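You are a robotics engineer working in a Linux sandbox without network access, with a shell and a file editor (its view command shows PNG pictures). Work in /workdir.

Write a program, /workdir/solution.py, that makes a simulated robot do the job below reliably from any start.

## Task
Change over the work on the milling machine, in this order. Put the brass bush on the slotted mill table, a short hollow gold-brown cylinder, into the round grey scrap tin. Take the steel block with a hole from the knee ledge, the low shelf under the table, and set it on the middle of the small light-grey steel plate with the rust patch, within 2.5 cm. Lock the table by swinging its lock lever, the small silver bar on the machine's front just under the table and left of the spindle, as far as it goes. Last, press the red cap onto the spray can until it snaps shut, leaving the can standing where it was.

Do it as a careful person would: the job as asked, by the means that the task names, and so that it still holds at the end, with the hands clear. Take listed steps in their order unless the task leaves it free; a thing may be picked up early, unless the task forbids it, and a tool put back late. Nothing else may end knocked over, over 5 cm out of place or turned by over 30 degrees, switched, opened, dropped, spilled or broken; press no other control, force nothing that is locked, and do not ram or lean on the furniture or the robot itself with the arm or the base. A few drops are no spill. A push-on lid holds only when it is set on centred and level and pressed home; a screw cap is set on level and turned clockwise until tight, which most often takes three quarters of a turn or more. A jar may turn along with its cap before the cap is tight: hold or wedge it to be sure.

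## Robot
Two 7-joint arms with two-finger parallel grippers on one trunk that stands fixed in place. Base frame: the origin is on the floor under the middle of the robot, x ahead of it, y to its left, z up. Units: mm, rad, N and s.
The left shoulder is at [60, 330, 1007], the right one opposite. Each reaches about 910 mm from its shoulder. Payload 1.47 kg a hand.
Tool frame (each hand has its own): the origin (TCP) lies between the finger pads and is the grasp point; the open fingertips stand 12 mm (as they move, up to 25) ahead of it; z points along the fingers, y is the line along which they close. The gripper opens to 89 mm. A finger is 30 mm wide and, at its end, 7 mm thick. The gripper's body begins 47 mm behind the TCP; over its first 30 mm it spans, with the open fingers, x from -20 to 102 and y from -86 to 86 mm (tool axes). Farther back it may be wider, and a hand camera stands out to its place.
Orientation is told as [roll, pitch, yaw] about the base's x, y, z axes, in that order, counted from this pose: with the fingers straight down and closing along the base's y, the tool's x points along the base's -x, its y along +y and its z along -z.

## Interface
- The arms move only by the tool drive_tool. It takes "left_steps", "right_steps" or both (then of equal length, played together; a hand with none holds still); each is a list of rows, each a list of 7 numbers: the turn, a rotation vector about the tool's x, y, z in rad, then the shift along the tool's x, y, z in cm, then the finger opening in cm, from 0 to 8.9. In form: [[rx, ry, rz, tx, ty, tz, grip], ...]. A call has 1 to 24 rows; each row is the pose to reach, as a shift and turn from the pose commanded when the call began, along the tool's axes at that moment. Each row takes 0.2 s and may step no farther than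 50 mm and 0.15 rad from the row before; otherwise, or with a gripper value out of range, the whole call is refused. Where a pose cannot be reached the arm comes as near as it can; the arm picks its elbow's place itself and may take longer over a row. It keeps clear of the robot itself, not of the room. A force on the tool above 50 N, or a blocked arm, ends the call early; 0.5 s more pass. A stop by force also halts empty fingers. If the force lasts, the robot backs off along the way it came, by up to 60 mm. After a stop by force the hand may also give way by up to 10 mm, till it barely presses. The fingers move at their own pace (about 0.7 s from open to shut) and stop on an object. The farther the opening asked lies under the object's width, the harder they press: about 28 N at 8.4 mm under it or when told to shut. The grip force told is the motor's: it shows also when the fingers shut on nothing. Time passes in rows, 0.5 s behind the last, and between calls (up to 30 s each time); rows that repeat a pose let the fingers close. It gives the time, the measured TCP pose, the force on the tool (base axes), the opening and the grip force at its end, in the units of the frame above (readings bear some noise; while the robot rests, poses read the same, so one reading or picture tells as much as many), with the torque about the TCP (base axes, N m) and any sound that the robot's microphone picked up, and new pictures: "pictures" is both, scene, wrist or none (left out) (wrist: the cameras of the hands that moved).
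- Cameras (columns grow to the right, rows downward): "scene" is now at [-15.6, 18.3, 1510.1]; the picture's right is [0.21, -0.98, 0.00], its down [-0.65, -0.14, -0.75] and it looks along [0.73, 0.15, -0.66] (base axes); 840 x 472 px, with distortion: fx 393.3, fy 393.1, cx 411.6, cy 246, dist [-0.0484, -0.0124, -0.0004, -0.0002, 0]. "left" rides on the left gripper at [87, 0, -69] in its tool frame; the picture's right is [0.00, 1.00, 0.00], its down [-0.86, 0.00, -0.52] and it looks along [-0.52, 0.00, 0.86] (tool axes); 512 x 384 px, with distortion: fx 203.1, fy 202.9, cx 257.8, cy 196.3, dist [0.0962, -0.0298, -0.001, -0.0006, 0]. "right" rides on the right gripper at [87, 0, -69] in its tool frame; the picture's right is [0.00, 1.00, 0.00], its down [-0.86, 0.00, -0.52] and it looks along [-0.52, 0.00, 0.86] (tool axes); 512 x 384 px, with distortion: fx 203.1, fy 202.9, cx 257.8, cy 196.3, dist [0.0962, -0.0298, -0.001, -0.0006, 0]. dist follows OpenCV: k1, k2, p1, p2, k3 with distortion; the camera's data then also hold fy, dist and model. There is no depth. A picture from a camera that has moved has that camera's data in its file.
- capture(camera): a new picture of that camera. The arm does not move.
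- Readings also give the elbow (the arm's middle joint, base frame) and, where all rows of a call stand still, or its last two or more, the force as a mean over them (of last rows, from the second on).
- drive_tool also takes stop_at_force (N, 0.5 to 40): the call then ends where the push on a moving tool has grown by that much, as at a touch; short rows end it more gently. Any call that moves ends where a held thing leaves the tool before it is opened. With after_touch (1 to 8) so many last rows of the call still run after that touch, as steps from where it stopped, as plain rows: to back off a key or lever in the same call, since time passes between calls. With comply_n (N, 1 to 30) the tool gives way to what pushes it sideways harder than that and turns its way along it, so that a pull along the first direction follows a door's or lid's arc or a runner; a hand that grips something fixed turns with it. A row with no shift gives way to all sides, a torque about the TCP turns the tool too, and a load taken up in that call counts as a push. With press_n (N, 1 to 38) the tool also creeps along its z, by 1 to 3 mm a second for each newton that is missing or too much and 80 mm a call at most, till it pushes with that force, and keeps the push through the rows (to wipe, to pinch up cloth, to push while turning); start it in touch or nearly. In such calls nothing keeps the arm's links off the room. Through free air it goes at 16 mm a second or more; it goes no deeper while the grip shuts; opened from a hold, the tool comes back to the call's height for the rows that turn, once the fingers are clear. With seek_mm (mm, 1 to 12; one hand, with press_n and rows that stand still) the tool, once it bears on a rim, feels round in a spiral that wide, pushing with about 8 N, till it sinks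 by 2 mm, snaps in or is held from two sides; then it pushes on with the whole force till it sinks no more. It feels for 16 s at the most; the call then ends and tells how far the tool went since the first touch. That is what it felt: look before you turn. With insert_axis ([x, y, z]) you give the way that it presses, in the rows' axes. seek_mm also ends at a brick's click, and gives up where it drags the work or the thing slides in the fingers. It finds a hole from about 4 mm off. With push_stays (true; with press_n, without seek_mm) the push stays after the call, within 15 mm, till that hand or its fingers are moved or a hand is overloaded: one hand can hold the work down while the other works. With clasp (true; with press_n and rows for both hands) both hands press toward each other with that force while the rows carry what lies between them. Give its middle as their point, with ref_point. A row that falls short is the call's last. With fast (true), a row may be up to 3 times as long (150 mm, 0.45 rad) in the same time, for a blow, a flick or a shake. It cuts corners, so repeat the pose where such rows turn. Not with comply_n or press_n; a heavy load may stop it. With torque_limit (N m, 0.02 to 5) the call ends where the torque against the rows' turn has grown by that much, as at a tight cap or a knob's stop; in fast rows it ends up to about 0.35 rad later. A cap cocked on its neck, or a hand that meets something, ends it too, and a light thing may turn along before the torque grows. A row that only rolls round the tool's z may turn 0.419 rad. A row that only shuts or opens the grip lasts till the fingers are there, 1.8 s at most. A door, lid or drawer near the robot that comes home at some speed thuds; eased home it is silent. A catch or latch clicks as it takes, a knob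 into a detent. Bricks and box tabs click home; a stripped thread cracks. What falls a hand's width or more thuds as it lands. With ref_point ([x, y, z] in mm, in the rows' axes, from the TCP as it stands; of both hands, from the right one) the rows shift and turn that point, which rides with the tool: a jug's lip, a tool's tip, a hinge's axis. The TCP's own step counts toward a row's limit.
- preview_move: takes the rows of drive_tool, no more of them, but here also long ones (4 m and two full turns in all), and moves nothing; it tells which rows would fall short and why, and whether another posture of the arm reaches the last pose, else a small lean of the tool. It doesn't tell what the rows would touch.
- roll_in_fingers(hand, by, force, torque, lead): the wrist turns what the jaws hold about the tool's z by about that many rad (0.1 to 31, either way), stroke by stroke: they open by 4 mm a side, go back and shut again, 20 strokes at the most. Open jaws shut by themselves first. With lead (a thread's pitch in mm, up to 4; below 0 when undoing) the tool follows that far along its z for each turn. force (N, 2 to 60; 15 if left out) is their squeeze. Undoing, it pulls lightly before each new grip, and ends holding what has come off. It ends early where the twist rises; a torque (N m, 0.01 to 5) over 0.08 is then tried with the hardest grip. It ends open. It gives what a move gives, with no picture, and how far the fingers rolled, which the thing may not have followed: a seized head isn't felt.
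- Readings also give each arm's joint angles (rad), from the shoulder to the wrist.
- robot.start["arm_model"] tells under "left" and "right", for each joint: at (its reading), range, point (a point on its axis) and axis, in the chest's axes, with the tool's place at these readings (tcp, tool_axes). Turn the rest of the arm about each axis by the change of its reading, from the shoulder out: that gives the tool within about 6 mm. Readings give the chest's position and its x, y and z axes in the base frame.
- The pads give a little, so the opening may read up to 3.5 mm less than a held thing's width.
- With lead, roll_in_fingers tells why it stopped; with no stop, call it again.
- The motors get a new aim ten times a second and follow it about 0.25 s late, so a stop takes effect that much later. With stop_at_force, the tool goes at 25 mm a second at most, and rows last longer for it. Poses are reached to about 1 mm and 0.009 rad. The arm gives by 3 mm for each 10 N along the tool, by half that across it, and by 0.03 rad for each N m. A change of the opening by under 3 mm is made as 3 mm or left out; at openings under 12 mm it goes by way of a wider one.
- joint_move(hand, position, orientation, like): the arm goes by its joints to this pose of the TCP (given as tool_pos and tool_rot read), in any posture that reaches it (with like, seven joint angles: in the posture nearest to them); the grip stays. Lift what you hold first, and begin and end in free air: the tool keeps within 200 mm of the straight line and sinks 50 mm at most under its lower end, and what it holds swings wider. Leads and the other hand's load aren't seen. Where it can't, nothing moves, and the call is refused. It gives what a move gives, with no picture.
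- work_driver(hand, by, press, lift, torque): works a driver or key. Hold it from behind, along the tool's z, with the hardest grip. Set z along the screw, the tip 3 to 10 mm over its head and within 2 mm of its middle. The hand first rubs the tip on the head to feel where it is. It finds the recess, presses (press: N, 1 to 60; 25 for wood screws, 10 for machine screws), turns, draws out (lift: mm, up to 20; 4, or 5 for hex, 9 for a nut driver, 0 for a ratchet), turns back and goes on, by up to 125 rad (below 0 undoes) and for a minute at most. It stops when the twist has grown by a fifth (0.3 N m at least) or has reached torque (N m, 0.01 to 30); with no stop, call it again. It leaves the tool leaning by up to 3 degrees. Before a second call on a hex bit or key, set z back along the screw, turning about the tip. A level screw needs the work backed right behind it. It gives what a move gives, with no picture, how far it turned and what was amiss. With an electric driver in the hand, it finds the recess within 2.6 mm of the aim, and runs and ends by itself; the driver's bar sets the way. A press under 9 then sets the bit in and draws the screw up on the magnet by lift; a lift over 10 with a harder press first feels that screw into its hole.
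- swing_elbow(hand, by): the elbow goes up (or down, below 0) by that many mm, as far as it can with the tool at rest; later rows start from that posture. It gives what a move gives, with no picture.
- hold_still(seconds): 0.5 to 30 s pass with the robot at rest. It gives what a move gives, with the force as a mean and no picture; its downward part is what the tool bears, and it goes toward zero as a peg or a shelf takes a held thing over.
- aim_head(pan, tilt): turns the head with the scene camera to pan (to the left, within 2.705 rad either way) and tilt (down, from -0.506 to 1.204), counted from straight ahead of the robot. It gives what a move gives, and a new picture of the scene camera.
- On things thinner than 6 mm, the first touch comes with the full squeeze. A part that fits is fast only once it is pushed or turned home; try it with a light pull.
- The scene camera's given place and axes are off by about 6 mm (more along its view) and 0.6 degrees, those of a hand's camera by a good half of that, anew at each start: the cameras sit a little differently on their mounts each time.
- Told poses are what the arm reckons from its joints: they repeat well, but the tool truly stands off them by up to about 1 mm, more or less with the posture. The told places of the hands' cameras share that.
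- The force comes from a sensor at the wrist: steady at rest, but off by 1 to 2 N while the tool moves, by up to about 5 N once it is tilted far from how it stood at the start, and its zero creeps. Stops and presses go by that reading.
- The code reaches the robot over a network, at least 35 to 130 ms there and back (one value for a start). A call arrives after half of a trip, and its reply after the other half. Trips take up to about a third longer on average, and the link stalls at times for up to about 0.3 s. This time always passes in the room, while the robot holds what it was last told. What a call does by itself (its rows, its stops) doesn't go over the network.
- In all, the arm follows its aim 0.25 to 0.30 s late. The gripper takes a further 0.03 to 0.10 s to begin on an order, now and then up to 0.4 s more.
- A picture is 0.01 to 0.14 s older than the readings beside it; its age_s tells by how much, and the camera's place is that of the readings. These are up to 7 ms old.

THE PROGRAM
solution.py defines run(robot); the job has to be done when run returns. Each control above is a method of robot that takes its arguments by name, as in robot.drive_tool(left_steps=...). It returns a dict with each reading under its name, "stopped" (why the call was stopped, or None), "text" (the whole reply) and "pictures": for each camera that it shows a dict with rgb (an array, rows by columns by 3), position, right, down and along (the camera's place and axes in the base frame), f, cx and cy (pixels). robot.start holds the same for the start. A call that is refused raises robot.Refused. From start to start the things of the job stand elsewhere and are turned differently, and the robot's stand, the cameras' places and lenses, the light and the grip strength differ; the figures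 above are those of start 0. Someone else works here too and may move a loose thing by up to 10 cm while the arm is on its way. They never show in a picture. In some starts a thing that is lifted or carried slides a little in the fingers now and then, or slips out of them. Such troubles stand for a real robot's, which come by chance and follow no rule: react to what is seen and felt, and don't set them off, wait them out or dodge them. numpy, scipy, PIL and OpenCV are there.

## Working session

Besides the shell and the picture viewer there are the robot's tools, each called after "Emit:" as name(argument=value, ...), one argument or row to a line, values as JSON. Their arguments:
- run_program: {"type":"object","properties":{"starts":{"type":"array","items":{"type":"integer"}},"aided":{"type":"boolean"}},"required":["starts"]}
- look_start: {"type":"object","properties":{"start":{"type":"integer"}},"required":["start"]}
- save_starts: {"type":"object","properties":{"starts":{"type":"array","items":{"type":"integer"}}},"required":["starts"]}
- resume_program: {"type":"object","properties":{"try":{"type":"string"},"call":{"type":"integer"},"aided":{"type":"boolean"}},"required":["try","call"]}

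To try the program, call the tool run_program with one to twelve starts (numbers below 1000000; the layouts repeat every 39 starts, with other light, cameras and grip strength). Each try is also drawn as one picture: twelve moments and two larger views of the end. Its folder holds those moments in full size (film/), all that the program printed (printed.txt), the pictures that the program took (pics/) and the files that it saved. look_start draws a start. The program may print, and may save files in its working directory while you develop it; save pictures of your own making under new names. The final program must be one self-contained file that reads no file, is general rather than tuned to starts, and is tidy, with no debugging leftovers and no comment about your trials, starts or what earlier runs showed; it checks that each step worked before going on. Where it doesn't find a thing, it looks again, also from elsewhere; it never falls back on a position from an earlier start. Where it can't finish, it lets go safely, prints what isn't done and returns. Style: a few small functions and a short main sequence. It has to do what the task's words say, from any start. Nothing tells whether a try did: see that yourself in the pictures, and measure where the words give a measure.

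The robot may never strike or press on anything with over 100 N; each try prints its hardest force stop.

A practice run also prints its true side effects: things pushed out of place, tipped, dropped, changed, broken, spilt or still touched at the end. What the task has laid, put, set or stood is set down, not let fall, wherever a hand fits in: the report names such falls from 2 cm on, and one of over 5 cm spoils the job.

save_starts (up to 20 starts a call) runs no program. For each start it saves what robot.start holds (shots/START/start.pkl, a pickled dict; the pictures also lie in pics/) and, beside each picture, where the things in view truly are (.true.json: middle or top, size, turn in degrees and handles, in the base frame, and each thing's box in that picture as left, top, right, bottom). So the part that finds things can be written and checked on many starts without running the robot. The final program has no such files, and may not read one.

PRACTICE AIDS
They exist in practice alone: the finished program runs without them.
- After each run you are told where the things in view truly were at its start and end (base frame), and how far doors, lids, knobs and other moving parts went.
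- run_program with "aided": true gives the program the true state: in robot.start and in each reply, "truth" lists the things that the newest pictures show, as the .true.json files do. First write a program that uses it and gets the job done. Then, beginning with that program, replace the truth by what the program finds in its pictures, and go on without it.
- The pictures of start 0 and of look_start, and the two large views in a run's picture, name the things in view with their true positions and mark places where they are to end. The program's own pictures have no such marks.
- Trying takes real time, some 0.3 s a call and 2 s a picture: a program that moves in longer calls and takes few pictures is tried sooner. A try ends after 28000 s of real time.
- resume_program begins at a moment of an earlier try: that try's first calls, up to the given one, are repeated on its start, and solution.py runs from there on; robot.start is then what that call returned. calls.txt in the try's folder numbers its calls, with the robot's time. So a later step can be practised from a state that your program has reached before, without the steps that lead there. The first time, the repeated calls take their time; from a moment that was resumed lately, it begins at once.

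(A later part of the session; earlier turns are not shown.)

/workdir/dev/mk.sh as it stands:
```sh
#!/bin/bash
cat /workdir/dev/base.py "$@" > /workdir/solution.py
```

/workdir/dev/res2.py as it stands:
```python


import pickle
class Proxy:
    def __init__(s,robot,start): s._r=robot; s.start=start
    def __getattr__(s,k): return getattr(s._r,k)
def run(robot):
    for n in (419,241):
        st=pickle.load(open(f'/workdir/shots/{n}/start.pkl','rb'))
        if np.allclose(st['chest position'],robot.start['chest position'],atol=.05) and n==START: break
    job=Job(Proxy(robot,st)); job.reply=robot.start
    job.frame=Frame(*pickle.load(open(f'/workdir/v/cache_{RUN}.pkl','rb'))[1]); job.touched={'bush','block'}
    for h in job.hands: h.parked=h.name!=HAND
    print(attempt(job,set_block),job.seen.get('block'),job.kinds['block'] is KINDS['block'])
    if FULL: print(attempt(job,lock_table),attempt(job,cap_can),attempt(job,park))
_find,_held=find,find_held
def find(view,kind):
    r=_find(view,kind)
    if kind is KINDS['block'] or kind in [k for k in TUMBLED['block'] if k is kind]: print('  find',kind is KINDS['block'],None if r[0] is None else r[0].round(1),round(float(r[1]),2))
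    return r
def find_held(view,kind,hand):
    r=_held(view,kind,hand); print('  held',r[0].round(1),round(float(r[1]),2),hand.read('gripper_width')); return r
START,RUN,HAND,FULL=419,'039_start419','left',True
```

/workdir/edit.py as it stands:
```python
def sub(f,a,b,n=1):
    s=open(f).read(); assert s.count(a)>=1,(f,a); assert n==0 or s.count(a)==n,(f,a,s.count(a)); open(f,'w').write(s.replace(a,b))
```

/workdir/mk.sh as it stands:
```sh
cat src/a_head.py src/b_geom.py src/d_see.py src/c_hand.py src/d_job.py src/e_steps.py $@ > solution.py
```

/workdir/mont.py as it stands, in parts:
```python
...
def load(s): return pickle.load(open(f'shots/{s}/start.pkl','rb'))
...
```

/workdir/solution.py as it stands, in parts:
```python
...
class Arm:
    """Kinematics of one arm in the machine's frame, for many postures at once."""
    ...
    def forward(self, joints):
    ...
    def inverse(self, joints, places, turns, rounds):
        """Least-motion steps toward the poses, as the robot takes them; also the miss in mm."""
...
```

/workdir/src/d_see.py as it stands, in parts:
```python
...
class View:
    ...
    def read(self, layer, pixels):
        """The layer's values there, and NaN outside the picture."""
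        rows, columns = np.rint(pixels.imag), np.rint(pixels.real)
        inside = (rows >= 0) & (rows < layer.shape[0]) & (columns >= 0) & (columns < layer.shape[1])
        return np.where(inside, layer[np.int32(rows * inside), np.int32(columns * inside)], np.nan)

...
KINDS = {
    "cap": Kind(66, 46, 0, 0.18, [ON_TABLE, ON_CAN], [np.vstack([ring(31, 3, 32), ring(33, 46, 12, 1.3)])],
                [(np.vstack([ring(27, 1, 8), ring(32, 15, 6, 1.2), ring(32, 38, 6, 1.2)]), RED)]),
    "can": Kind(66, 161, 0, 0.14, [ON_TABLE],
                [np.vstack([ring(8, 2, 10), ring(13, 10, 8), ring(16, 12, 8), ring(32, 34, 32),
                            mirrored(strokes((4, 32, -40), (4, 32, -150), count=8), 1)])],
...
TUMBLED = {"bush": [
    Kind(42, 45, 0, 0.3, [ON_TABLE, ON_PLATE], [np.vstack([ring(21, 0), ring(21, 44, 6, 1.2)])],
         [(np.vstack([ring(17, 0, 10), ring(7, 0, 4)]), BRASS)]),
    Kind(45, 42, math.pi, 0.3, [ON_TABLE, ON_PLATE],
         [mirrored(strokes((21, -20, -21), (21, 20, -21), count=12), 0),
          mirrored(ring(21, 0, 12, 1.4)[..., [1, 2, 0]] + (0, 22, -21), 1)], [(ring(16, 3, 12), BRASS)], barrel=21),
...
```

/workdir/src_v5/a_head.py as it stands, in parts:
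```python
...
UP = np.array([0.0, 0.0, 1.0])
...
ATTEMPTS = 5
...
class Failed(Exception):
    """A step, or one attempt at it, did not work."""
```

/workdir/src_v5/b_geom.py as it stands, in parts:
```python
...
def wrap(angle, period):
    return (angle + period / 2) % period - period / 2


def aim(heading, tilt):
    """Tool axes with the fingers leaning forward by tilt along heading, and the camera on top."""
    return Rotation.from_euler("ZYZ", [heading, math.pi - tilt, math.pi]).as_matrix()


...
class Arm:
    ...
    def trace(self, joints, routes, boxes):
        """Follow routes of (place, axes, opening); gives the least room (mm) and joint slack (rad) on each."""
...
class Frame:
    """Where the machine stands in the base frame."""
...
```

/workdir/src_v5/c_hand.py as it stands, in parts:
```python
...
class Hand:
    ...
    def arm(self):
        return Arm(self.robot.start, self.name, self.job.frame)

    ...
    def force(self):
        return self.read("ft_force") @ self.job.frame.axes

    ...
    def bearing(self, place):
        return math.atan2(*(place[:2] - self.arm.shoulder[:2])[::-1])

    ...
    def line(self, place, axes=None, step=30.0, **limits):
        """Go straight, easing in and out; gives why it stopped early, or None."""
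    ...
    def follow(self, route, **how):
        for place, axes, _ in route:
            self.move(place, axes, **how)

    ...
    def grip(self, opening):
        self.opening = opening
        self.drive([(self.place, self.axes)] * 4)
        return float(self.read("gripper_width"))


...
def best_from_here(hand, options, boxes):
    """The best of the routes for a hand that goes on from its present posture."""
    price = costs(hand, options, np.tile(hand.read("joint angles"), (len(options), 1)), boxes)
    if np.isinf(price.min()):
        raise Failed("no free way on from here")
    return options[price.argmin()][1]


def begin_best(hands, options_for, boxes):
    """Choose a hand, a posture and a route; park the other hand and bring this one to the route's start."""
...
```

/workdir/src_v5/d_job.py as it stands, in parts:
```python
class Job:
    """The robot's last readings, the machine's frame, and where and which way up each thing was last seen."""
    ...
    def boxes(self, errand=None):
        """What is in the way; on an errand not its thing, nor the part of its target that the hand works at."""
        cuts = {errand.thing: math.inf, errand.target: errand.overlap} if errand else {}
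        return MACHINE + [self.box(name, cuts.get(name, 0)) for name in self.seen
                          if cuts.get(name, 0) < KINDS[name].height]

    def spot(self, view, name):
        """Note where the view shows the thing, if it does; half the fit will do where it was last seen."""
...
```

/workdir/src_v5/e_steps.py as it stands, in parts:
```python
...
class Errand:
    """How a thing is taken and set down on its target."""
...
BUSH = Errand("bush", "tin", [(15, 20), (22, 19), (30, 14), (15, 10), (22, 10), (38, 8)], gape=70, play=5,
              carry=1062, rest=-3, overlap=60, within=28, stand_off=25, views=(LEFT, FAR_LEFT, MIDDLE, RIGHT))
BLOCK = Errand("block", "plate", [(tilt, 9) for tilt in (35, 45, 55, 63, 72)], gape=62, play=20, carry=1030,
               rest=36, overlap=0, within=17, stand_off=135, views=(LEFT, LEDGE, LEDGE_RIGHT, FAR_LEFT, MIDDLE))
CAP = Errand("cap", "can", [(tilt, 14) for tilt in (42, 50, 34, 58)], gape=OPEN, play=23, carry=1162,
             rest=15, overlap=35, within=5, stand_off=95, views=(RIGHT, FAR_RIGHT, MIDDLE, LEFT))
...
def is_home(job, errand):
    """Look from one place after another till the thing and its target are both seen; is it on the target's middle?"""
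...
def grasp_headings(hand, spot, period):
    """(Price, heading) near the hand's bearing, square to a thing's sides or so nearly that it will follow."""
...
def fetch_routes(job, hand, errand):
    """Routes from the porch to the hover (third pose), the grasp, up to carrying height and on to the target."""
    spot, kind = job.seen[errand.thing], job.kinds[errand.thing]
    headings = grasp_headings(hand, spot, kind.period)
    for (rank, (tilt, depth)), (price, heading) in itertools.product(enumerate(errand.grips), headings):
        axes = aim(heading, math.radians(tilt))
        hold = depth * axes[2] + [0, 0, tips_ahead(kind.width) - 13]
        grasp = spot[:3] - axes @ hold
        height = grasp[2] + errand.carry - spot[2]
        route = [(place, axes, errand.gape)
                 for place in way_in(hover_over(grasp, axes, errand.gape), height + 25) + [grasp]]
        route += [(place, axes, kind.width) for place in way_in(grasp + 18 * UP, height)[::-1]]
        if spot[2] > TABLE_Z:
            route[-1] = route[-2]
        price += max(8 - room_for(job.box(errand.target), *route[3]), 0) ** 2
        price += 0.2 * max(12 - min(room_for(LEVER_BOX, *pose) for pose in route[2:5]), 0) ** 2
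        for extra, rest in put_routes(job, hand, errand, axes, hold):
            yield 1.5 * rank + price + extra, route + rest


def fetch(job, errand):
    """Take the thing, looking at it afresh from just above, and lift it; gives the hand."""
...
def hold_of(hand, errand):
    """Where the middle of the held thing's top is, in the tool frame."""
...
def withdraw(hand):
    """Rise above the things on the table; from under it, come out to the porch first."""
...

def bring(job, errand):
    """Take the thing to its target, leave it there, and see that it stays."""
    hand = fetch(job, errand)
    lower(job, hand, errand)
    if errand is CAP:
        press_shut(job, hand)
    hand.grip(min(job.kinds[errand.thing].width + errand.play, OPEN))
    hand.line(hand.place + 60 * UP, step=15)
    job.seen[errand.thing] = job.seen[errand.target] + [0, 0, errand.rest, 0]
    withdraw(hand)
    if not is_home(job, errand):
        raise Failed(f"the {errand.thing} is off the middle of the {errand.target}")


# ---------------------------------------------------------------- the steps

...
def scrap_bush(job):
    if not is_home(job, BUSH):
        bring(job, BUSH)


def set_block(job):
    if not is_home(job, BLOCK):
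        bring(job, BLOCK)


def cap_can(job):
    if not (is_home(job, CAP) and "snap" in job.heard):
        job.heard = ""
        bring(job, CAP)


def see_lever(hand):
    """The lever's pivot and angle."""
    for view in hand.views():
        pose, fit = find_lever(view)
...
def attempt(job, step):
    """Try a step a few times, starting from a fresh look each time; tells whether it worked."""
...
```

```bash
cd /workdir && python - <<'E'
from edit import sub
f='src/e_steps.py'
sub(f,'''CAP = Errand("cap"''','''TIPPED_BLOCK = replace(BLOCK, grips=[(tilt, 14) for tilt in (12, 18, 24, 30)])
CAP = Errand("cap"''')
sub(f,'''def bring(job, errand):
    """Take the thing to its target, leave it there, and see that it stays."""
    hand = fetch(job, errand)
''','''def deliver(job, hand, errand):
    """Take the held thing to its target, leave it there, and see that it stays."""
''')
sub(f,'''# ---------------------------------------------------------------- the steps''','''def top_is_up(hand):
    view = hand.view()
    return speckle(view, find_held(view, hand.job.kinds["block"], hand)[0]) > 0.07


def tip_routes(job, hand):
    """Routes (above, down, clear) that stand the held block on an edge, leaning well toward the hand."""
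    middle, goal = hold_of(hand, BLOCK) - 20 * hand.axes[2], job.seen["plate"][:3] + 26 * UP
    for off in (0, -0.3, 0.3, -0.6, 0.6):
        axes = aim(hand.bearing(goal) + off, math.radians(86))
        yield 4 * abs(off), [(goal - axes @ middle + height * UP, axes, BLOCK.gape) for height in (40, 0, 95)]


def tip_over(job, hand):
    """Let the held block settle on the plate with its next face up."""
    above, down, clear = best_from_here(hand, list(tip_routes(job, hand)), job.boxes(BLOCK))
    hand.follow([above])
    if not hand.line(down[0] - 20 * UP, step=5, stop_at_force=3) or not hand.holding:
        raise Failed("the block did not come to rest on the plate")
    hand.grip(BLOCK.gape)
    hand.follow([clear])


# ---------------------------------------------------------------- the steps''')
sub(f,'''        bring(job, BUSH)''','''        deliver(job, fetch(job, BUSH), BUSH)''')
sub(f,'''        bring(job, CAP)''','''        deliver(job, fetch(job, CAP), CAP)''')
sub(f,'''def set_block(job):
    if not is_home(job, BLOCK):
        bring(job, BLOCK)
''','''def set_block(job):
    """Set the block on the plate; if it has tumbled in a mishap, tip it over there till its top is up again."""
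    untouched = "block" not in job.touched
    for _ in range(ATTEMPTS):
        on_plate = is_home(job, BLOCK)
        hand = fetch(job, TIPPED_BLOCK if on_plate else BLOCK)
        if untouched or top_is_up(hand):
            return deliver(job, hand, BLOCK)
        if on_plate:
            tip_over(job, hand)
        else:
            deliver(job, hand, BLOCK)
    raise Failed("the block does not stand upright")
''')
sub(f,'''    headings = grasp_headings(hand, spot, kind.period)
''','''    headings = grasp_headings(hand, spot, kind.period)
    if errand is TIPPED_BLOCK:  # along its bore, if that lies level
        headings = [(price, heading) for price, heading in headings if abs(wrap(heading - spot[3], kind.period)) < 0.3]
''')
E
cat >> dev/res2.py <<'E'
_speckle,_tip=speckle,tip_over
def speckle(view,pose):
    r=_speckle(view,pose); print('  speckle',round(float(r),3)); return r
def tip_over(job,hand):
    print('tip',hand.name,'tilt',round(math.degrees(math.acos(-hand.axes[2,2]))),hand.read('joint angles').round(2)); _tip(job,hand); print('   ->',hand.read('joint angles').round(2))
np.set_printoptions(suppress=True)
FULL=False
E
sh mk.sh dev/res2.py; awk 'length>120' src/*.py
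```

```text
(no output)
```

Emit:
resume_program(
  try="039_start419",
  call=58,
)

```text
start 419: the program ran to its end; ended at 260 s after 77 calls; force stops 0; side effects: none; picture: runs/043_start419/film.png
truly, at the start (base frame, mm): blind bush middle [665.0, 245.0, 978.0], turned -90.0 degrees; scrap tin middle [645.0, 394.0, 970.0], turned -90.0 degrees; half-chamfered steel block middle [492.0, 165.0, 746.0], turned -76.0 degrees; steel plate middle [665.0, 245.0, 948.0], turned -90.0 degrees; table lock lever middle [570.0, 165.0, 815.0], turned to 0.0 degrees (shut 0.0, open 70.0); penetrating oil can middle [744.0, -265.0, 1021.0], turned -57.0 degrees; quill lock lever middle [693.0, -98.0, 1332.0], turned to 0.0 degrees (shut 0.0, open 80.0); quill middle [725.0, 30.0, 1292.0], slid to -0.0 (shut 0.0, open 60.0); lid middle [605.0, -130.0, 963.0], turned -90.0 degrees
truly, at the end (base frame, mm): blind bush middle [644.0, 395.0, 974.0], turned -75.0 degrees; scrap tin middle [643.0, 394.0, 970.0], turned -90.0 degrees; half-chamfered steel block middle [663.0, 246.0, 974.0], turned -98.0 degrees; steel plate middle [665.0, 245.0, 948.0], turned -90.0 degrees; table lock lever middle [570.0, 165.0, 815.0], turned to 0.0 degrees (shut 0.0, open 70.0); penetrating oil can middle [744.0, -265.0, 1021.0], turned -57.0 degrees; spindle middle [725.0, 30.0, 1168.0], turned to 0.0 degrees (shut 0.0, open 360.0); green tray middle [50.0, -920.0, 914.0], turned -89.0 degrees; quill middle [725.0, 30.0, 1292.0], slid to -0.0 (shut 0.0, open 60.0); mill table middle [699.0, 54.0, 911.0], slid to 0.0 (shut -60.0, open 60.0); left table handwheel middle [658.0, 585.0, 873.0], turned to 0.0 degrees (shut 0.0, open 360.0)
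truly, parts that move: table lock lever turns from 0 (shut) to 70 (open) degrees: 0 at the start, 0 to 0 on the way, 0 at the end; quill lock lever turns from 0 (shut) to 80 (open) degrees: 0 at the start, 0 to 0 on the way, 0 at the end; quill slides from 0 (shut) to 60 (open) mm: -0 at the start, -0 to -0 on the way, -0 at the end; mill table slides from -60 (shut) to 60 (open) mm: 0 at the start, 0 to 0 on the way, 0 at the end; spindle turns from 0 (shut) to 360 (open) degrees: 0 at the start, 0 to 0 on the way, 0 at the end; saddle slides from -20 (shut) to 40 (open) mm: 0 at the start, 0 to 0 on the way, 0 at the end; orange air gun trigger turns from 0 (shut) to 14 (open) degrees: -0 at the start, -0 to -0 on the way, -0 at the end; saddle lock lever turns from 0 (shut) to 70 (open) degrees: 0 at the start, 0 to 0 on the way, 0 at the end
  find True [ 76. 350. 992.   0.] 0.24
  find False [-146.6  283.   998.     3.1] 0.27
  find True [-173.8  -99.4  764.     0. ] 0.31
  find False [-216.4   54.   770.     0.7] 0.56
  find True [-180.1  -89.4  764.     0. ] 0.32
  find False [-215.8   53.7  770.     0.8] 0.53
  held [-233.   115.2 1025.8    0.8] 0.49 35.9
  speckle 0.056
  held [-232.6  115.6 1028.     0.8] 0.5 35.9
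  held [-198.7  232.7 1026.4    1.4] 0.53 35.9
  find True [-50.9 210.5 976.    1.5] 0.34
  find False [-62.6 213.6 998.    1.4] 0.51
  find True [-51.2 210.8 976.    1.5] 0.33
  find False [-62.6 213.6 998.    1.4] 0.49
  find True [-59.6 218.3 992.   -0.2] 0.28
  find False [-60.2 211.6 998.    1.4] 0.46
  held [ -60.6  205.9 1024.     1.4] 0.47 42.0
  speckle 0.056
tip left tilt 12 [ 0.08  0.52  0.22  1.18 -0.31  1.48  1.74]
  held [ -60.6  205.8 1024.     1.4] 0.47 42.0
set_block: the left hand did not get through (stopped in row 20 (left hand): the held thing left the tool; the commanded pose is now the measured one)
  find True [-128.8  122.6  992.    -0.1] 0.73
  find False [-131.   125.2  998.     1.5] 0.43
  find True [-121.8  113.6  992.    -0.1] 0.61
  find False [-118.7  113.2  998.     1.4] 0.53
  held [-120.3  112.5 1017.4   -0.1] 0.61 42.0
  speckle 0.144
  held [-119.9  112.4 1018.8   -0.1] 0.62 42.0
  held [-198.3  232.3 1028.6   -0.1] 0.65 42.0
  find True [-66.  214.1 992.   -0.1] 0.75
  find False [-70.  215.8 998.    1.5] 0.48
True [-66.05   214.1    992.      -0.1425] True
```

```bash
cd /workdir && ls runs/043_start419/film; tail -45 runs/043_start419/calls.txt | tr '\n' ';'
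```

```text
00_111s.png
01_118s.png
02_133s.png
03_141s.png
04_149s.png
05_169s.png
06_179s.png
07_201s.png
08_213s.png
09_227s.png
10_253s.png
11_260s.png
91 180.6 s drive_tool;92 180.7 s capture;93 188.1 s joint_move;94 189.8 s joint_move;95 191.4 s drive_tool;96 194.2 s drive_tool;97 195.0 s drive_tool;98 195.1 s capture;99 198.4 s drive_tool;100 201.3 s drive_tool;101 203.2 s drive_tool;102 204.1 s drive_tool;103 205.1 s drive_tool;104 205.9 s drive_tool;105 206.0 s capture;106 206.2 s capture;107 211.4 s drive_tool;108 212.6 s drive_tool;109 214.8 s joint_move;110 216.9 s joint_move;111 218.9 s drive_tool;112 219.0 s capture;113 227.2 s joint_move;114 228.8 s drive_tool;115 230.4 s drive_tool;116 231.2 s drive_tool;117 231.3 s capture;118 234.7 s drive_tool;119 237.7 s drive_tool;120 239.5 s drive_tool;121 240.3 s drive_tool;122 241.5 s drive_tool;123 242.3 s drive_tool;124 242.4 s capture;125 242.7 s capture;126 245.1 s drive_tool;127 245.1 s capture;128 247.1 s capture;129 249.6 s drive_tool;130 252.6 s drive_tool;131 254.2 s drive_tool;132 256.2 s drive_tool;133 258.2 s joint_move;134 260.1 s drive_tool;135 260.1 s capture;
```

View /workdir/runs/043_start419/film.png

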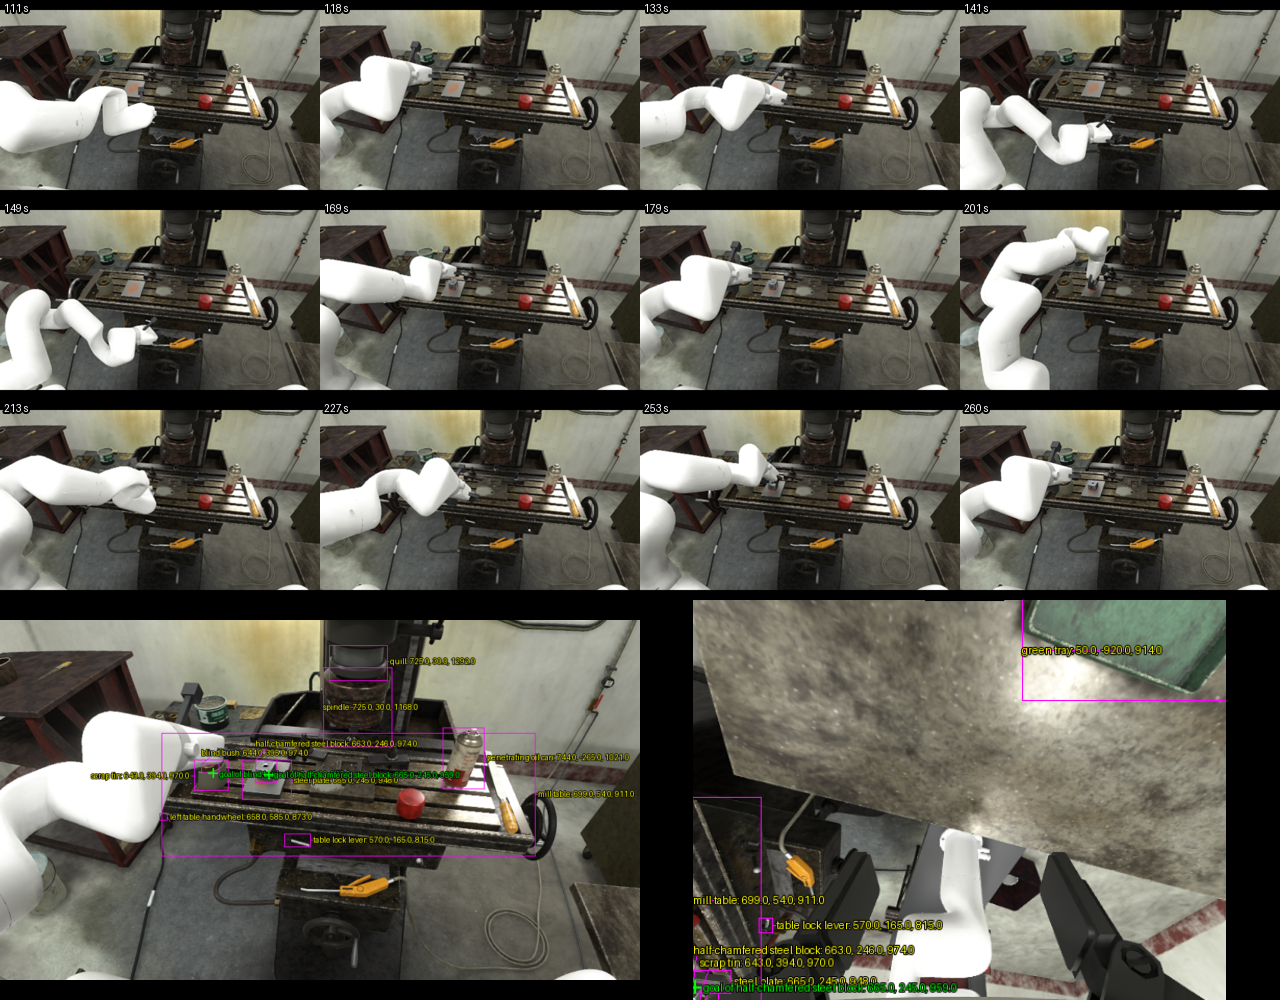

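```bash
cd /workdir && cat > dev/res3.py <<'E'


import pickle
np.set_printoptions(suppress=True)
class Proxy:
    def __init__(s,robot,start): s._r=robot; s.start=start
    def __getattr__(s,k): return getattr(s._r,k)
def run(robot):
    st=pickle.load(open('/workdir/shots/419/start.pkl','rb'))
    job=Job(Proxy(robot,st)); job.reply=robot.start
    job.frame=Frame(*pickle.load(open('/workdir/v/cache_039_start419.pkl','rb'))[1]); job.touched={'bush','block'}
    hand=job.hands[0]; hand.opening=0; job.kinds['block']=TUMBLED['block'][0]
    job.seen=dict(plate=np.array([-60,215,956,0.]),tin=np.array([-82,364,1000,0.]))
    opts=list(tip_routes(job,hand)); J=np.tile(hand.read('joint angles'),(len(opts),1))
    print(hand.arm.trace(J,[r for _,r in opts],job.boxes(BLOCK)),hand.arm.low,hand.arm.high)
    above=best_from_here(hand,opts,job.boxes(BLOCK))[0]; p,A=hand.place,hand.axes; sw=Rotation.from_matrix(A.T@above[1]).as_rotvec()
    print(p.round(),above[0].round(),'heading',math.atan2(above[1][1,2],above[1][0,2]))
    for s in np.arange(1,11)/10:
        to=p+s*(above[0]-p); r=hand.line(to,A@Rotation.from_rotvec(s*sw).as_matrix())
        print(job.reply['clock'],(hand.place-to).round(),round(math.degrees(math.acos(-hand.axes[2,2]))),hand.read('joint angles').round(2),hand.read('gripper_width'),hand.force.round(),r)
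E
sh mk.sh dev/res3.py
```

```text
(no output)
```

Emit:
resume_program(
  try="043_start419",
  call=106,
)

```text
start 419: the program crashed; ended at 209 s after 1 calls; force stops 0; side effects: block knee tipped; picture: runs/044_start419/film.png
truly, at the start (base frame, mm): blind bush middle [665.0, 245.0, 978.0], turned -90.0 degrees; scrap tin middle [645.0, 394.0, 970.0], turned -90.0 degrees; half-chamfered steel block middle [492.0, 165.0, 746.0], turned -76.0 degrees; steel plate middle [665.0, 245.0, 948.0], turned -90.0 degrees; table lock lever middle [570.0, 165.0, 815.0], turned to 0.0 degrees (shut 0.0, open 70.0); penetrating oil can middle [744.0, -265.0, 1021.0], turned -57.0 degrees; quill lock lever middle [693.0, -98.0, 1332.0], turned to 0.0 degrees (shut 0.0, open 80.0); quill middle [725.0, 30.0, 1292.0], slid to -0.0 (shut 0.0, open 60.0); lid middle [605.0, -130.0, 963.0], turned -90.0 degrees
truly, at the end (base frame, mm): blind bush middle [644.0, 395.0, 974.0], turned -75.0 degrees; scrap tin middle [643.0, 394.0, 970.0], turned -90.0 degrees; half-chamfered steel block middle [671.0, 245.0, 977.0], turned -179.0 degrees; steel plate middle [665.0, 245.0, 948.0], turned -90.0 degrees; table lock lever middle [570.0, 165.0, 815.0], turned to 0.0 degrees (shut 0.0, open 70.0); penetrating oil can middle [744.0, -265.0, 1021.0], turned -57.0 degrees; steel slug middle [643.0, 375.0, 948.0], turned -90.0 degrees; steel slug middle [662.0, 394.0, 948.0], turned -90.0 degrees; steel slug middle [624.0, 394.0, 948.0], turned -90.0 degrees; mill table middle [699.0, 54.0, 911.0], slid to 0.0 (shut -60.0, open 60.0); spindle middle [725.0, 30.0, 1168.0], turned to 0.0 degrees (shut 0.0, open 360.0); quill middle [725.0,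 30.0, 1292.0], slid to -0.0 (shut 0.0, open 60.0); saddle middle [715.0, 25.0, 806.0], slid to 0.0 (shut -20.0, open 40.0); green tray middle [50.0, -920.0, 914.0], turned -89.0 degrees; lid middle [605.0, -130.0, 963.0], turned -90.0 degrees; left table handwheel middle [658.0, 585.0, 873.0], turned to 0.0 degrees (shut 0.0, open 360.0)
truly, parts that move: table lock lever turns from 0 (shut) to 70 (open) degrees: 0 at the start, 0 to 0 on the way, 0 at the end; quill lock lever turns from 0 (shut) to 80 (open) degrees: 0 at the start, 0 to 0 on the way, 0 at the end; quill slides from 0 (shut) to 60 (open) mm: -0 at the start, -0 to -0 on the way, -0 at the end; mill table slides from -60 (shut) to 60 (open) mm: 0 at the start, 0 to 0 on the way, 0 at the end; spindle turns from 0 (shut) to 360 (open) degrees: 0 at the start, 0 to 0 on the way, 0 at the end; saddle slides from -20 (shut) to 40 (open) mm: 0 at the start, 0 to 0 on the way, 0 at the end; orange air gun trigger turns from 0 (shut) to 14 (open) degrees: -0 at the start, -0 to -0 on the way, -0 at the end; saddle lock lever turns from 0 (shut) to 70 (open) degrees: 0 at the start, 0 to 0 on the way, 0 at the end
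Traceback (most recent call last):
  File "solution.py", line 1038, in run
    opts=list(tip_routes(job,hand)); J=np.tile(hand.read('joint angles'),(len(opts),1))
  File "solution.py", line 884, in tip_routes
    middle, goal = hold_of(hand, BLOCK) - 20 * hand.axes[2], job.seen["plate"][:3] + 26 * UP
                   ~~~~~~~^^^^^^^^^^^^^
  File "solution.py", line 811, in hold_of
    raise Failed(f"the {errand.thing} is not in the fingers as it was taken")
<run_path>.Failed: the block is not in the fingers as it was taken
```

```bash
cd /workdir && sh mk.sh && cat > tr.py <<'E'
import pickle,types
exec(open('solution.py').read())
np.set_printoptions(suppress=True,linewidth=150)
st=pickle.load(open('shots/419/start.pkl','rb')); fr=Frame(*pickle.load(open('v/cache_039_start419.pkl','rb'))[1])
arm=Arm(st,'left',fr); print(arm.low.round(2),arm.high.round(2),arm.shoulder.round())
q0=np.array([[0.08,0.52,0.22,1.18,-0.31,1.48,1.74]])
tcp,A,_,_=arm.forward(q0); print(tcp.round(),math.atan2(-A[0,0,1]*-1*-1,A[0,1,1]))
b=math.atan2(215-arm.shoulder[1],-60-arm.shoulder[0])
for off in (0,-.3,.3,-.6,.6):
    T=aim(b+off,math.radians(86)); sw=Rotation.from_matrix(T@A[0].T).as_rotvec(); q=q0; print('off',off,np.linalg.norm(sw).round(2))
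    for s in np.arange(1,21)/20:
        q,m=arm.inverse(q,tcp+s*(np.array([-60,215,1022])-tcp),Rotation.from_rotvec(s*sw).as_matrix()@A,3)
        if round(s*20)%4==0 or (off==0 and s>.6): print('  ',s,q[0].round(2),m.round(1))
E
python tr.py; cat psing.py | head -30
```

```text
[-3.05 -2.02 -3.05  0.42 -3.05 -1.66 -3.05] [3.05 2.06 3.05 3.16 3.05 3.11 3.05] [-667.  300. 1007.]
[[ -61.  208. 1028.]] -1.709766341359715
off 0 1.94
   0.2 [ 0.09  0.29  0.22  1.61 -0.53  1.08  1.69] [0.]
   0.4 [ 0.09  0.14  0.18  1.93 -0.88  0.7   1.77] [0.]
   0.6 [ 0.09  0.07  0.11  2.09 -1.54  0.43  2.12] [0.]
   0.65 [ 0.08  0.07  0.1   2.11 -1.76  0.4   2.27] [0.]
   0.7 [ 0.08  0.06  0.09  2.12 -2.    0.38  2.44] [0.]
   0.75 [ 0.07  0.06  0.1   2.13 -2.24  0.39  2.6 ] [0.]
   0.8 [ 0.07  0.06  0.1   2.14 -2.46  0.42  2.76] [0.]
   0.85 [ 0.06  0.06  0.11  2.17 -2.66  0.47  2.89] [0.]
   0.9 [ 0.05  0.06  0.11  2.2  -2.84  0.53  3.  ] [0.]
   0.95 [ 0.04  0.06  0.11  2.24 -3.    0.61  3.05] [7.]
   1.0 [ 0.02  0.06  0.12  2.27 -3.05  0.69  3.05] [18.8]
off -0.3 2.15
   0.2 [ 0.06  0.25  0.23  1.68 -0.51  0.99  1.64] [0.]
   0.4 [ 0.03  0.09  0.18  2.01 -0.86  0.52  1.68] [0.]
   0.6 [ 0.    0.07  0.08  2.08 -1.84  0.16  2.31] [0.]
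   0.8 [-0.18  0.07  0.32  2.11 -3.05  0.32  3.05] [59.]
   1.0 [-0.46  0.06  0.53  2.26 -3.05  0.62  3.05] [136.3]
off 0.3 1.75
   0.2 [ 0.12  0.33  0.21  1.54 -0.55  1.16  1.74] [0.]
   0.4 [ 0.15  0.2   0.18  1.83 -0.88  0.89  1.83] [0.]
   0.6 [ 0.17  0.12  0.13  2.03 -1.37  0.7   2.07] [0.]
   0.8 [ 0.18  0.09  0.1   2.15 -1.98  0.66  2.42] [0.]
   1.0 [ 0.16  0.09  0.09  2.26 -2.55  0.8   2.72] [0.]
off -0.6 2.38
   0.2 [ 0.02  0.22  0.24  1.73 -0.47  0.91  1.58] [0.]
   0.4 [-0.04  0.07  0.19  2.09 -0.77  0.33  1.53] [0.]
   0.6 [-0.28  0.14  0.35  1.91 -2.63 -0.04  3.01] [3.8]
   0.8 [-1.3   0.73  1.49  2.04 -3.05  0.19  2.67] [39.3]
   1.0 [-1.23  1.41  1.55  1.8  -3.05 -0.17  1.66] [11.4]
off 0.6 1.58
   0.2 [ 0.15  0.37  0.2   1.47 -0.55  1.25  1.77] [0.]
   0.4 [ 0.21  0.27  0.17  1.71 -0.86  1.07  1.87] [0.]
   0.6 [ 0.26  0.2   0.13  1.9  -1.24  0.96  2.05] [0.]
   0.8 [ 0.29  0.17  0.1   2.05 -1.67  0.94  2.27] [0.]
   1.0 [ 0.31  0.17  0.08  2.19 -2.09  1.04  2.47] [0.]
"wrist singularity along the executed (stand-in) motion"
import sys
exec(open('plan.py').read().split("def one(a)")[0])
import inspect
REC={}
_d=Hand.drive
def d(s,poses,**k):
    st=[f for f in inspect.stack() if f.function in('scrap_bush','set_block','lock_table','cap_can')]
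    r=None
    for p in poses:
        j0=s.read("joint angles"); r=_d(s,[p],**k); j=s.read("joint angles")
        if st:
            e=REC.setdefault(st[0].function[:3],[9,0,9]); e[0]=min(e[0],abs(j[5])); e[1]=max(e[1],abs(j-j0).max()); e[2]=min(e[2],np.minimum(j-s.arm.low,s.arm.high-j).min())
    return r
Hand.drive=d
def one(a):
    out=io.StringIO(); f=setup(*a); REC.clear()
    with contextlib.redirect_stdout(out): run(f)
    return f'{a[0]} '+' | '.join(f'{k} w{v[0]:.2f} d{v[1]:.2f} s{v[2]:.2f}' for k,v in REC.items() if v[0]<.25 or v[1]>.4 or v[2]<.15)+('' if 'All done' in out.getvalue() and 'set_block' not in out.getvalue() else ' !! '+out.getvalue())
if __name__=='__main__':
    with mp.Pool(2) as P:
        for r in P.imap(one,[(s,int(sys.argv[2]) if len(sys.argv)>2 else None) for s in eval(sys.argv[1])]): print(r,flush=True)
```

```bash
cd /workdir && python - <<'E'
from edit import sub
f='src/e_steps.py'
s=open(f).read()
a=s.index('def tip_routes'); b=s.index('# ---------------------------------------------------------------- the steps')
s=s[:a]+'''def tip_routes(job, hand, middle):
    """Routes (high, low, down) that stand the held block on an edge, leaning well toward the hand."""
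    goal = job.seen["plate"][:3] + 26 * UP
    for off in (0, -0.3, 0.3):
        axes = aim(hand.bearing(goal) + off, math.radians(86))
        yield 4 * abs(off), [(goal - axes @ middle + height * UP, axes, BLOCK.gape) for height in (100, 20, 0)]


def tip_over(job, hand):
    """Let the held block settle on the plate with its next face up."""
    middle = hold_of(hand, BLOCK) - 20 * hand.axes[2]
    withdraw(hand)
    _, (high, low, down) = begin_best([hand], lambda hand: tip_routes(job, hand, middle), job.boxes(BLOCK))
    hand.follow([low], stop_at_force=8)
    if not hand.line(down[0] - 20 * UP, step=5, stop_at_force=3) or not hand.holding:
        raise Failed("the block did not come to rest on the plate")
    hand.grip(BLOCK.gape)
    hand.follow([high])


'''+s[b:]
open(f,'w').write(s)
sub(f,'> 0.07\n\n\ndef tip','> 0.085\n\n\ndef tip')
E
cat > dev/roll.py <<'E'


np.set_printoptions(suppress=True)
_find,_speckle,_tip,_held=find,speckle,tip_over,find_held
LINE=[]
def find(view,kind):
    r=_find(view,kind)
    if 'block' in JOB[0].touched and r[0] is not None:
        if kind is KINDS['block']: LINE.append(f"U{r[1]:.2f}")
        if kind is TUMBLED['block'][0]: LINE.append(f"S{r[1]:.2f}")
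    return r
def speckle(view,pose):
    r=_speckle(view,pose); j=JOB[0]
    print(' '.join(LINE[-4:]),'| at',(j.seen['block']-j.seen['plate'])[:3].round(),'speckle %.3f'%r); LINE.clear(); return r
def tip_over(job,hand):
    t=round(math.degrees(math.acos(-hand.axes[2,2]))); _tip(job,hand); print('   tipped by',hand.name,'from',t,hand.read('joint angles').round(1))
JOB=[]
def run(robot):
    job=Job(robot); JOB.append(job)
    if attempt(job,find_work) and attempt(job,scrap_bush) and attempt(job,set_block):
        attempt(job,lambda job:tip_over(job,fetch(job,TIPPED_BLOCK)))
        print(attempt(job,set_block))
E
sh mk.sh dev/roll.py; awk 'length>120' src/*.py
```

```text
(no output)
```

Emit:
run_program(
  starts=[401,413,410,412],
)

```text
start 401: the program ran to its end; ended at 293 s after 157 calls; force stops 0; side effects: block knee tipped; picture: runs/045_start401/film.png
truly, at the start (base frame, mm): blind bush middle [665.0, 303.0, 978.0], turned -90.0 degrees; scrap tin middle [645.0, 451.0, 970.0], turned -90.0 degrees; half-chamfered steel block middle [492.0, 215.0, 746.0], turned -76.0 degrees; steel plate middle [665.0, 303.0, 948.0], turned -90.0 degrees; table lock lever middle [570.0, 215.0, 815.0], turned to 0.0 degrees (shut 0.0, open 70.0); penetrating oil can middle [777.0, -120.0, 1021.0], turned -150.0 degrees; mains switch middle [558.0, 25.0, 1422.0], turned to 90.0 degrees (shut 0.0, open 90.0); quill lock lever middle [693.0, -48.0, 1332.0], turned to 0.0 degrees (shut 0.0, open 80.0); lid middle [605.0, -80.0, 963.0], turned -90.0 degrees; quill middle [725.0, 80.0, 1292.0], slid to -0.0 (shut 0.0, open 60.0); spindle middle [725.0, 80.0, 1168.0], turned to 0.0 degrees (shut 0.0, open 360.0)
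truly, at the end (base frame, mm): blind bush middle [646.0, 452.0, 974.0], turned -72.0 degrees; scrap tin middle [645.0, 451.0, 970.0], turned -90.0 degrees; half-chamfered steel block middle [666.0, 302.0, 977.0], turned -93.0 degrees; steel plate middle [665.0, 303.0, 948.0], turned -90.0 degrees; table lock lever middle [570.0, 215.0, 815.0], turned to 0.0 degrees (shut 0.0, open 70.0); penetrating oil can middle [777.0, -120.0, 1021.0], turned -150.0 degrees; raw steel block middle [285.0, -790.0, 922.0], turned -98.0 degrees; green tray middle [50.0, -870.0, 914.0], turned -89.0 degrees; red tray middle [330.0, -870.0, 914.0], turned -91.0 degrees; spindle middle [725.0, 80.0, 1168.0], turned to 0.0 degrees (shut 0.0, open 360.0); quill middle [725.0, 80.0, 1292.0], slid to -0.0 (shut 0.0, open 60.0); plug gauge middle [-126.0, -799.0, 908.0], turned -75.0 degrees; mill table middle [699.0, 104.0, 911.0], slid to 0.0 (shut -60.0, open 60.0); mains switch middle [558.0, 25.0, 1422.0], turned to 90.0 degrees (shut 0.0, open 90.0); left table handwheel middle [658.0, 636.0, 873.0], turned to 0.0 degrees (shut 0.0, open 360.0)
truly, parts that move: table lock lever turns from 0 (shut) to 70 (open) degrees: 0 at the start, 0 to 0 on the way, 0 at the end; mains switch turns from 0 (shut) to 90 (open) degrees: 90 at the start, 90 to 90 on the way, 90 at the end; quill lock lever turns from 0 (shut) to 80 (open) degrees: 0 at the start, 0 to 0 on the way, 0 at the end; quill slides from 0 (shut) to 60 (open) mm: -0 at the start, -0 to -0 on the way, -0 at the end; spindle turns from 0 (shut) to 360 (open) degrees: 0 at the start, 0 to 0 on the way, 0 at the end; saddle lock lever turns from 0 (shut) to 70 (open) degrees: 0 at the start, 0 to 0 on the way, 0 at the end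; mill table slides from -60 (shut) to 60 (open) mm: 0 at the start, 0 to 0 on the way, 0 at the end; right table handwheel turns from 0 (shut) to 360 (open) degrees: 0 at the start, 0 to 0 on the way, 0 at the end
   tipped by left from 12 [ 0.1  0.2 -0.   2.5  0.  -1.   0. ]
U0.30 S0.77 U0.30 S0.46 | at [-4.  1. 42.] speckle 0.121
set_block: the plate is not where it was
U0.27 S0.76 U0.24 S0.52 | at [-2.  3. 42.] speckle 0.112
True

start 413: the program ran to its end; ended at 389 s after 198 calls; force stops 0; side effects: none; picture: runs/045_start413/film.png
truly, at the start (base frame, mm): blind bush middle [765.0, 227.0, 978.0], turned -90.0 degrees; scrap tin middle [745.0, 376.0, 970.0], turned -90.0 degrees; half-chamfered steel block middle [579.0, 167.0, 746.0], turned -174.0 degrees; steel plate middle [765.0, 227.0, 948.0], turned -90.0 degrees; table lock lever middle [670.0, 165.0, 815.0], turned to 0.0 degrees (shut 0.0, open 70.0); penetrating oil can middle [725.0, -228.0, 1021.0], turned -68.0 degrees; lid middle [705.0, -130.0, 963.0], turned -90.0 degrees; quill lock lever middle [793.0, -98.0, 1332.0], turned to 0.0 degrees (shut 0.0, open 80.0)
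truly, at the end (base frame, mm): blind bush middle [745.0, 380.0, 974.0], turned -76.0 degrees; scrap tin middle [744.0, 378.0, 970.0], turned -90.0 degrees; half-chamfered steel block middle [763.0, 228.0, 974.0], turned 171.0 degrees; steel plate middle [765.0, 227.0, 948.0], turned -90.0 degrees; table lock lever middle [670.0, 165.0, 815.0], turned to 0.0 degrees (shut 0.0, open 70.0); penetrating oil can middle [725.0, -228.0, 1021.0], turned -68.0 degrees; green tray middle [150.0, -920.0, 914.0], turned -89.0 degrees; spindle middle [825.0, 30.0, 1168.0], turned to 0.0 degrees (shut 0.0, open 360.0); plug gauge middle [-26.0, -849.0, 908.0], turned -75.0 degrees; quill middle [825.0, 30.0, 1292.0], slid to -0.0 (shut 0.0, open 60.0); mill table middle [799.0, 54.0, 911.0], slid to 0.0 (shut -60.0, open 60.0); left table handwheel middle [758.0, 585.0, 873.0], turned to 0.0 degrees (shut 0.0, open 360.0)
truly, parts that move: table lock lever turns from 0 (shut) to 70 (open) degrees: 0 at the start, 0 to 0 on the way, 0 at the end; quill lock lever turns from 0 (shut) to 80 (open) degrees: 0 at the start, 0 to 0 on the way, 0 at the end; spindle turns from 0 (shut) to 360 (open) degrees: 0 at the start, 0 to 0 on the way, 0 at the end; quill slides from 0 (shut) to 60 (open) mm: -0 at the start, -0 to -0 on the way, -0 at the end; saddle lock lever turns from 0 (shut) to 70 (open) degrees: 0 at the start, 0 to 0 on the way, 0 at the end; mill table slides from -60 (shut) to 60 (open) mm: 0 at the start, 0 to 0 on the way, 0 at the end; right table handwheel turns from 0 (shut) to 360 (open) degrees: 0 at the start, 0 to 0 on the way, 0 at the end; left table handwheel turns from 0 (shut) to 360 (open) degrees: 0 at the start, 0 to 0 on the way, 0 at the end
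   tipped by left from 18 [ 0.1  0.4  0.   2.   0.  -0.8 -0. ]
U0.29 S0.47 U0.31 S0.34 | at [-5.  4. 42.] speckle 0.075
   tipped by left from 18 [ 0.1  0.4  0.   2.1  0.  -0.8 -0. ]
U0.69 S0.51 U0.61 S0.42 | at [-7.  0. 36.] speckle 0.071
   tipped by left from 18 [ 0.1  0.4  0.   2.   0.  -0.8 -0. ]
U0.26 S0.59 U0.26 S0.51 | at [-4.  4. 42.] speckle 0.069
   tipped by left from 18 [ 0.1  0.4  0.   2.1  0.  -0.8 -0. ]
U0.71 S0.47 U0.58 S0.37 | at [-2.  0. 36.] speckle 0.186
True

start 410: the program ran to its end; ended at 428 s after 246 calls; force stops 0; side effects: block knee tipped; picture: runs/045_start410/film.png
truly, at the start (base frame, mm): blind bush middle [643.0, -298.0, 978.0], turned -135.0 degrees; scrap tin middle [825.0, -264.0, 970.0], turned -48.0 degrees; half-chamfered steel block middle [465.0, -231.0, 746.0], turned -121.0 degrees; steel plate middle [643.0, -298.0, 948.0], turned -135.0 degrees; table lock lever middle [520.0, -286.0, 815.0], turned to 0.0 degrees (shut 0.0, open 70.0); penetrating oil can middle [298.0, -620.0, 1021.0], turned -94.0 degrees; quill lock lever middle [421.0, -560.0, 1332.0], turned to 0.0 degrees (shut 0.0, open 80.0); quill middle [534.0, -491.0, 1292.0], slid to -0.0 (shut 0.0, open 60.0); spindle middle [534.0, -491.0, 1168.0], turned to 0.0 degrees (shut 0.0, open 360.0); lid middle [336.0, -520.0, 963.0], turned -135.0 degrees; mill table middle [533.0, -456.0, 911.0], slid to 0.0 (shut -60.0, open 60.0)
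truly, at the end (base frame, mm): blind bush middle [823.0, -262.0, 974.0], turned -133.0 degrees; scrap tin middle [822.0, -262.0, 970.0], turned -48.0 degrees; half-chamfered steel block middle [638.0, -297.0, 977.0], turned -101.0 degrees; steel plate middle [643.0, -298.0, 948.0], turned -135.0 degrees; table lock lever middle [520.0, -286.0, 815.0], turned to 0.0 degrees (shut 0.0, open 70.0); penetrating oil can middle [298.0, -620.0, 1021.0], turned -94.0 degrees; spindle middle [534.0, -491.0, 1168.0], turned to 0.0 degrees (shut 0.0, open 360.0); mill table middle [533.0, -456.0, 911.0], slid to 0.0 (shut -60.0, open 60.0); saddle middle [524.0, -488.0, 806.0], slid to 0.0 (shut -20.0, open 40.0); lid middle [336.0, -520.0, 963.0], turned -135.0 degrees; left table handwheel middle [879.0, -51.0, 873.0], turned to 0.0 degrees (shut 0.0, open 360.0); quill lock lever middle [421.0, -560.0, 1332.0], turned to 0.0 degrees (shut 0.0, open 80.0)
truly, parts that move: table lock lever turns from 0 (shut) to 70 (open) degrees: 0 at the start, 0 to 0 on the way, 0 at the end; quill lock lever turns from 0 (shut) to 80 (open) degrees: 0 at the start, 0 to 0 on the way, 0 at the end; quill slides from 0 (shut) to 60 (open) mm: -0 at the start, -0 to -0 on the way, -0 at the end; spindle turns from 0 (shut) to 360 (open) degrees: 0 at the start, 0 to 0 on the way, 0 at the end; mill table slides from -60 (shut) to 60 (open) mm: 0 at the start, 0 to 0 on the way, 0 at the end; saddle lock lever turns from 0 (shut) to 70 (open) degrees: 0 at the start, 0 to 0 on the way, 0 at the end; orange air gun trigger turns from 0 (shut) to 14 (open) degrees: -0 at the start, -0 to -0 on the way, -0 at the end; saddle slides from -20 (shut) to 40 (open) mm: 0 at the start, 0 to 0 on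 the way, 0 at the end
   tipped by right from 12 [-1.6 -0.9  1.6  2.5  0.2 -0.7  0.8]
U0.26 S0.73 U0.37 S0.47 | at [-4. -3. 42.] speckle 0.114
set_block: the plate is not where it was
U0.30 S0.74 U0.34 S0.43 | at [-5. -1. 42.] speckle 0.096
set_block: the plate is not where it was
U0.21 S0.55 U0.35 S0.47 | at [-4. -1. 42.] speckle 0.087
set_block: the plate is not where it was
U0.27 S0.73 U0.37 S0.49 | at [-5. -1. 42.] speckle 0.095
set_block: the plate is not where it was
U0.24 S0.68 U0.39 S0.52 | at [-5. -3. 42.] speckle 0.087
set_block: the plate is not where it was
False

start 412: the program ran to its end; ended at 269 s after 134 calls; force stops 0; side effects: block knee tipped; picture: runs/045_start412/film.png
truly, at the start (base frame, mm): blind bush middle [565.0, 238.0, 978.0], turned -90.0 degrees; scrap tin middle [609.0, 368.0, 970.0], turned -171.0 degrees; half-chamfered steel block middle [441.0, 173.0, 747.0], turned 152.0 degrees; steel plate middle [565.0, 238.0, 948.0], turned -90.0 degrees; table lock lever middle [470.0, 165.0, 815.0], turned to 0.0 degrees (shut 0.0, open 70.0); penetrating oil can middle [691.0, -286.0, 1021.0], turned 93.0 degrees; mains switch middle [458.0, -25.0, 1422.0], turned to 90.0 degrees (shut 0.0, open 90.0); quill lock lever middle [593.0, -98.0, 1332.0], turned to 0.0 degrees (shut 0.0, open 80.0); lid middle [505.0, -130.0, 963.0], turned -90.0 degrees; spindle middle [625.0, 30.0, 1168.0], turned to 0.0 degrees (shut 0.0, open 360.0); quill middle [625.0, 30.0, 1292.0], slid to -0.0 (shut 0.0, open 60.0); mill table middle [599.0, 54.0, 911.0], slid to 0.0 (shut -60.0, open 60.0); saddle lock lever middle [463.0, -172.0, 805.0], turned to 0.0 degrees (shut 0.0, open 70.0); flat file middle [631.0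, -376.0, 947.0], turned -94.0 degrees
truly, at the end (base frame, mm): blind bush middle [605.0, 366.0, 974.0], turned -74.0 degrees; scrap tin middle [606.0, 367.0, 970.0], turned -169.0 degrees; half-chamfered steel block middle [566.0, 239.0, 977.0], turned 80.0 degrees; steel plate middle [565.0, 238.0, 948.0], turned -90.0 degrees; table lock lever middle [470.0, 165.0, 815.0], turned to 0.0 degrees (shut 0.0, open 70.0); penetrating oil can middle [691.0, -286.0, 1021.0], turned 93.0 degrees; red tray middle [230.0, -920.0, 914.0], turned -91.0 degrees; spindle middle [625.0, 30.0, 1168.0], turned to 0.0 degrees (shut 0.0, open 360.0); quill middle [625.0, 30.0, 1292.0], slid to -0.0 (shut 0.0, open 60.0); mill table middle [599.0, 54.0, 911.0], slid to 0.0 (shut -60.0, open 60.0); green tray middle [-50.0, -920.0, 914.0], turned -89.0 degrees; mains switch middle [458.0, -25.0, 1422.0], turned to 90.0 degrees (shut 0.0, open 90.0); left table handwheel middle [558.0, 585.0, 873.0], turned to 0.0 degrees (shut 0.0, open 360.0)
truly, parts that move: table lock lever turns from 0 (shut) to 70 (open) degrees: 0 at the start, 0 to 0 on the way, 0 at the end; mains switch turns from 0 (shut) to 90 (open) degrees: 90 at the start, 90 to 90 on the way, 90 at the end; quill lock lever turns from 0 (shut) to 80 (open) degrees: 0 at the start, 0 to 0 on the way, 0 at the end; spindle turns from 0 (shut) to 360 (open) degrees: 0 at the start, 0 to 0 on the way, 0 at the end; quill slides from 0 (shut) to 60 (open) mm: -0 at the start, -0 to -0 on the way, -0 at the end; mill table slides from -60 (shut) to 60 (open) mm: 0 at the start, 0 to 0 on the way, 0 at the end; saddle lock lever turns from 0 (shut) to 70 (open) degrees: 0 at the start, 0 to 0 on the way, 0 at the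 end; left table handwheel turns from 0 (shut) to 360 (open) degrees: 0 at the start, 0 to 0 on the way, 0 at the end
   tipped by left from 12 [-0.4 -0.5  0.4  2.6  2.4  0.8 -2.4]
U0.41 S0.71 U0.37 S0.54 | at [-4.  2. 42.] speckle 0.182
True
```

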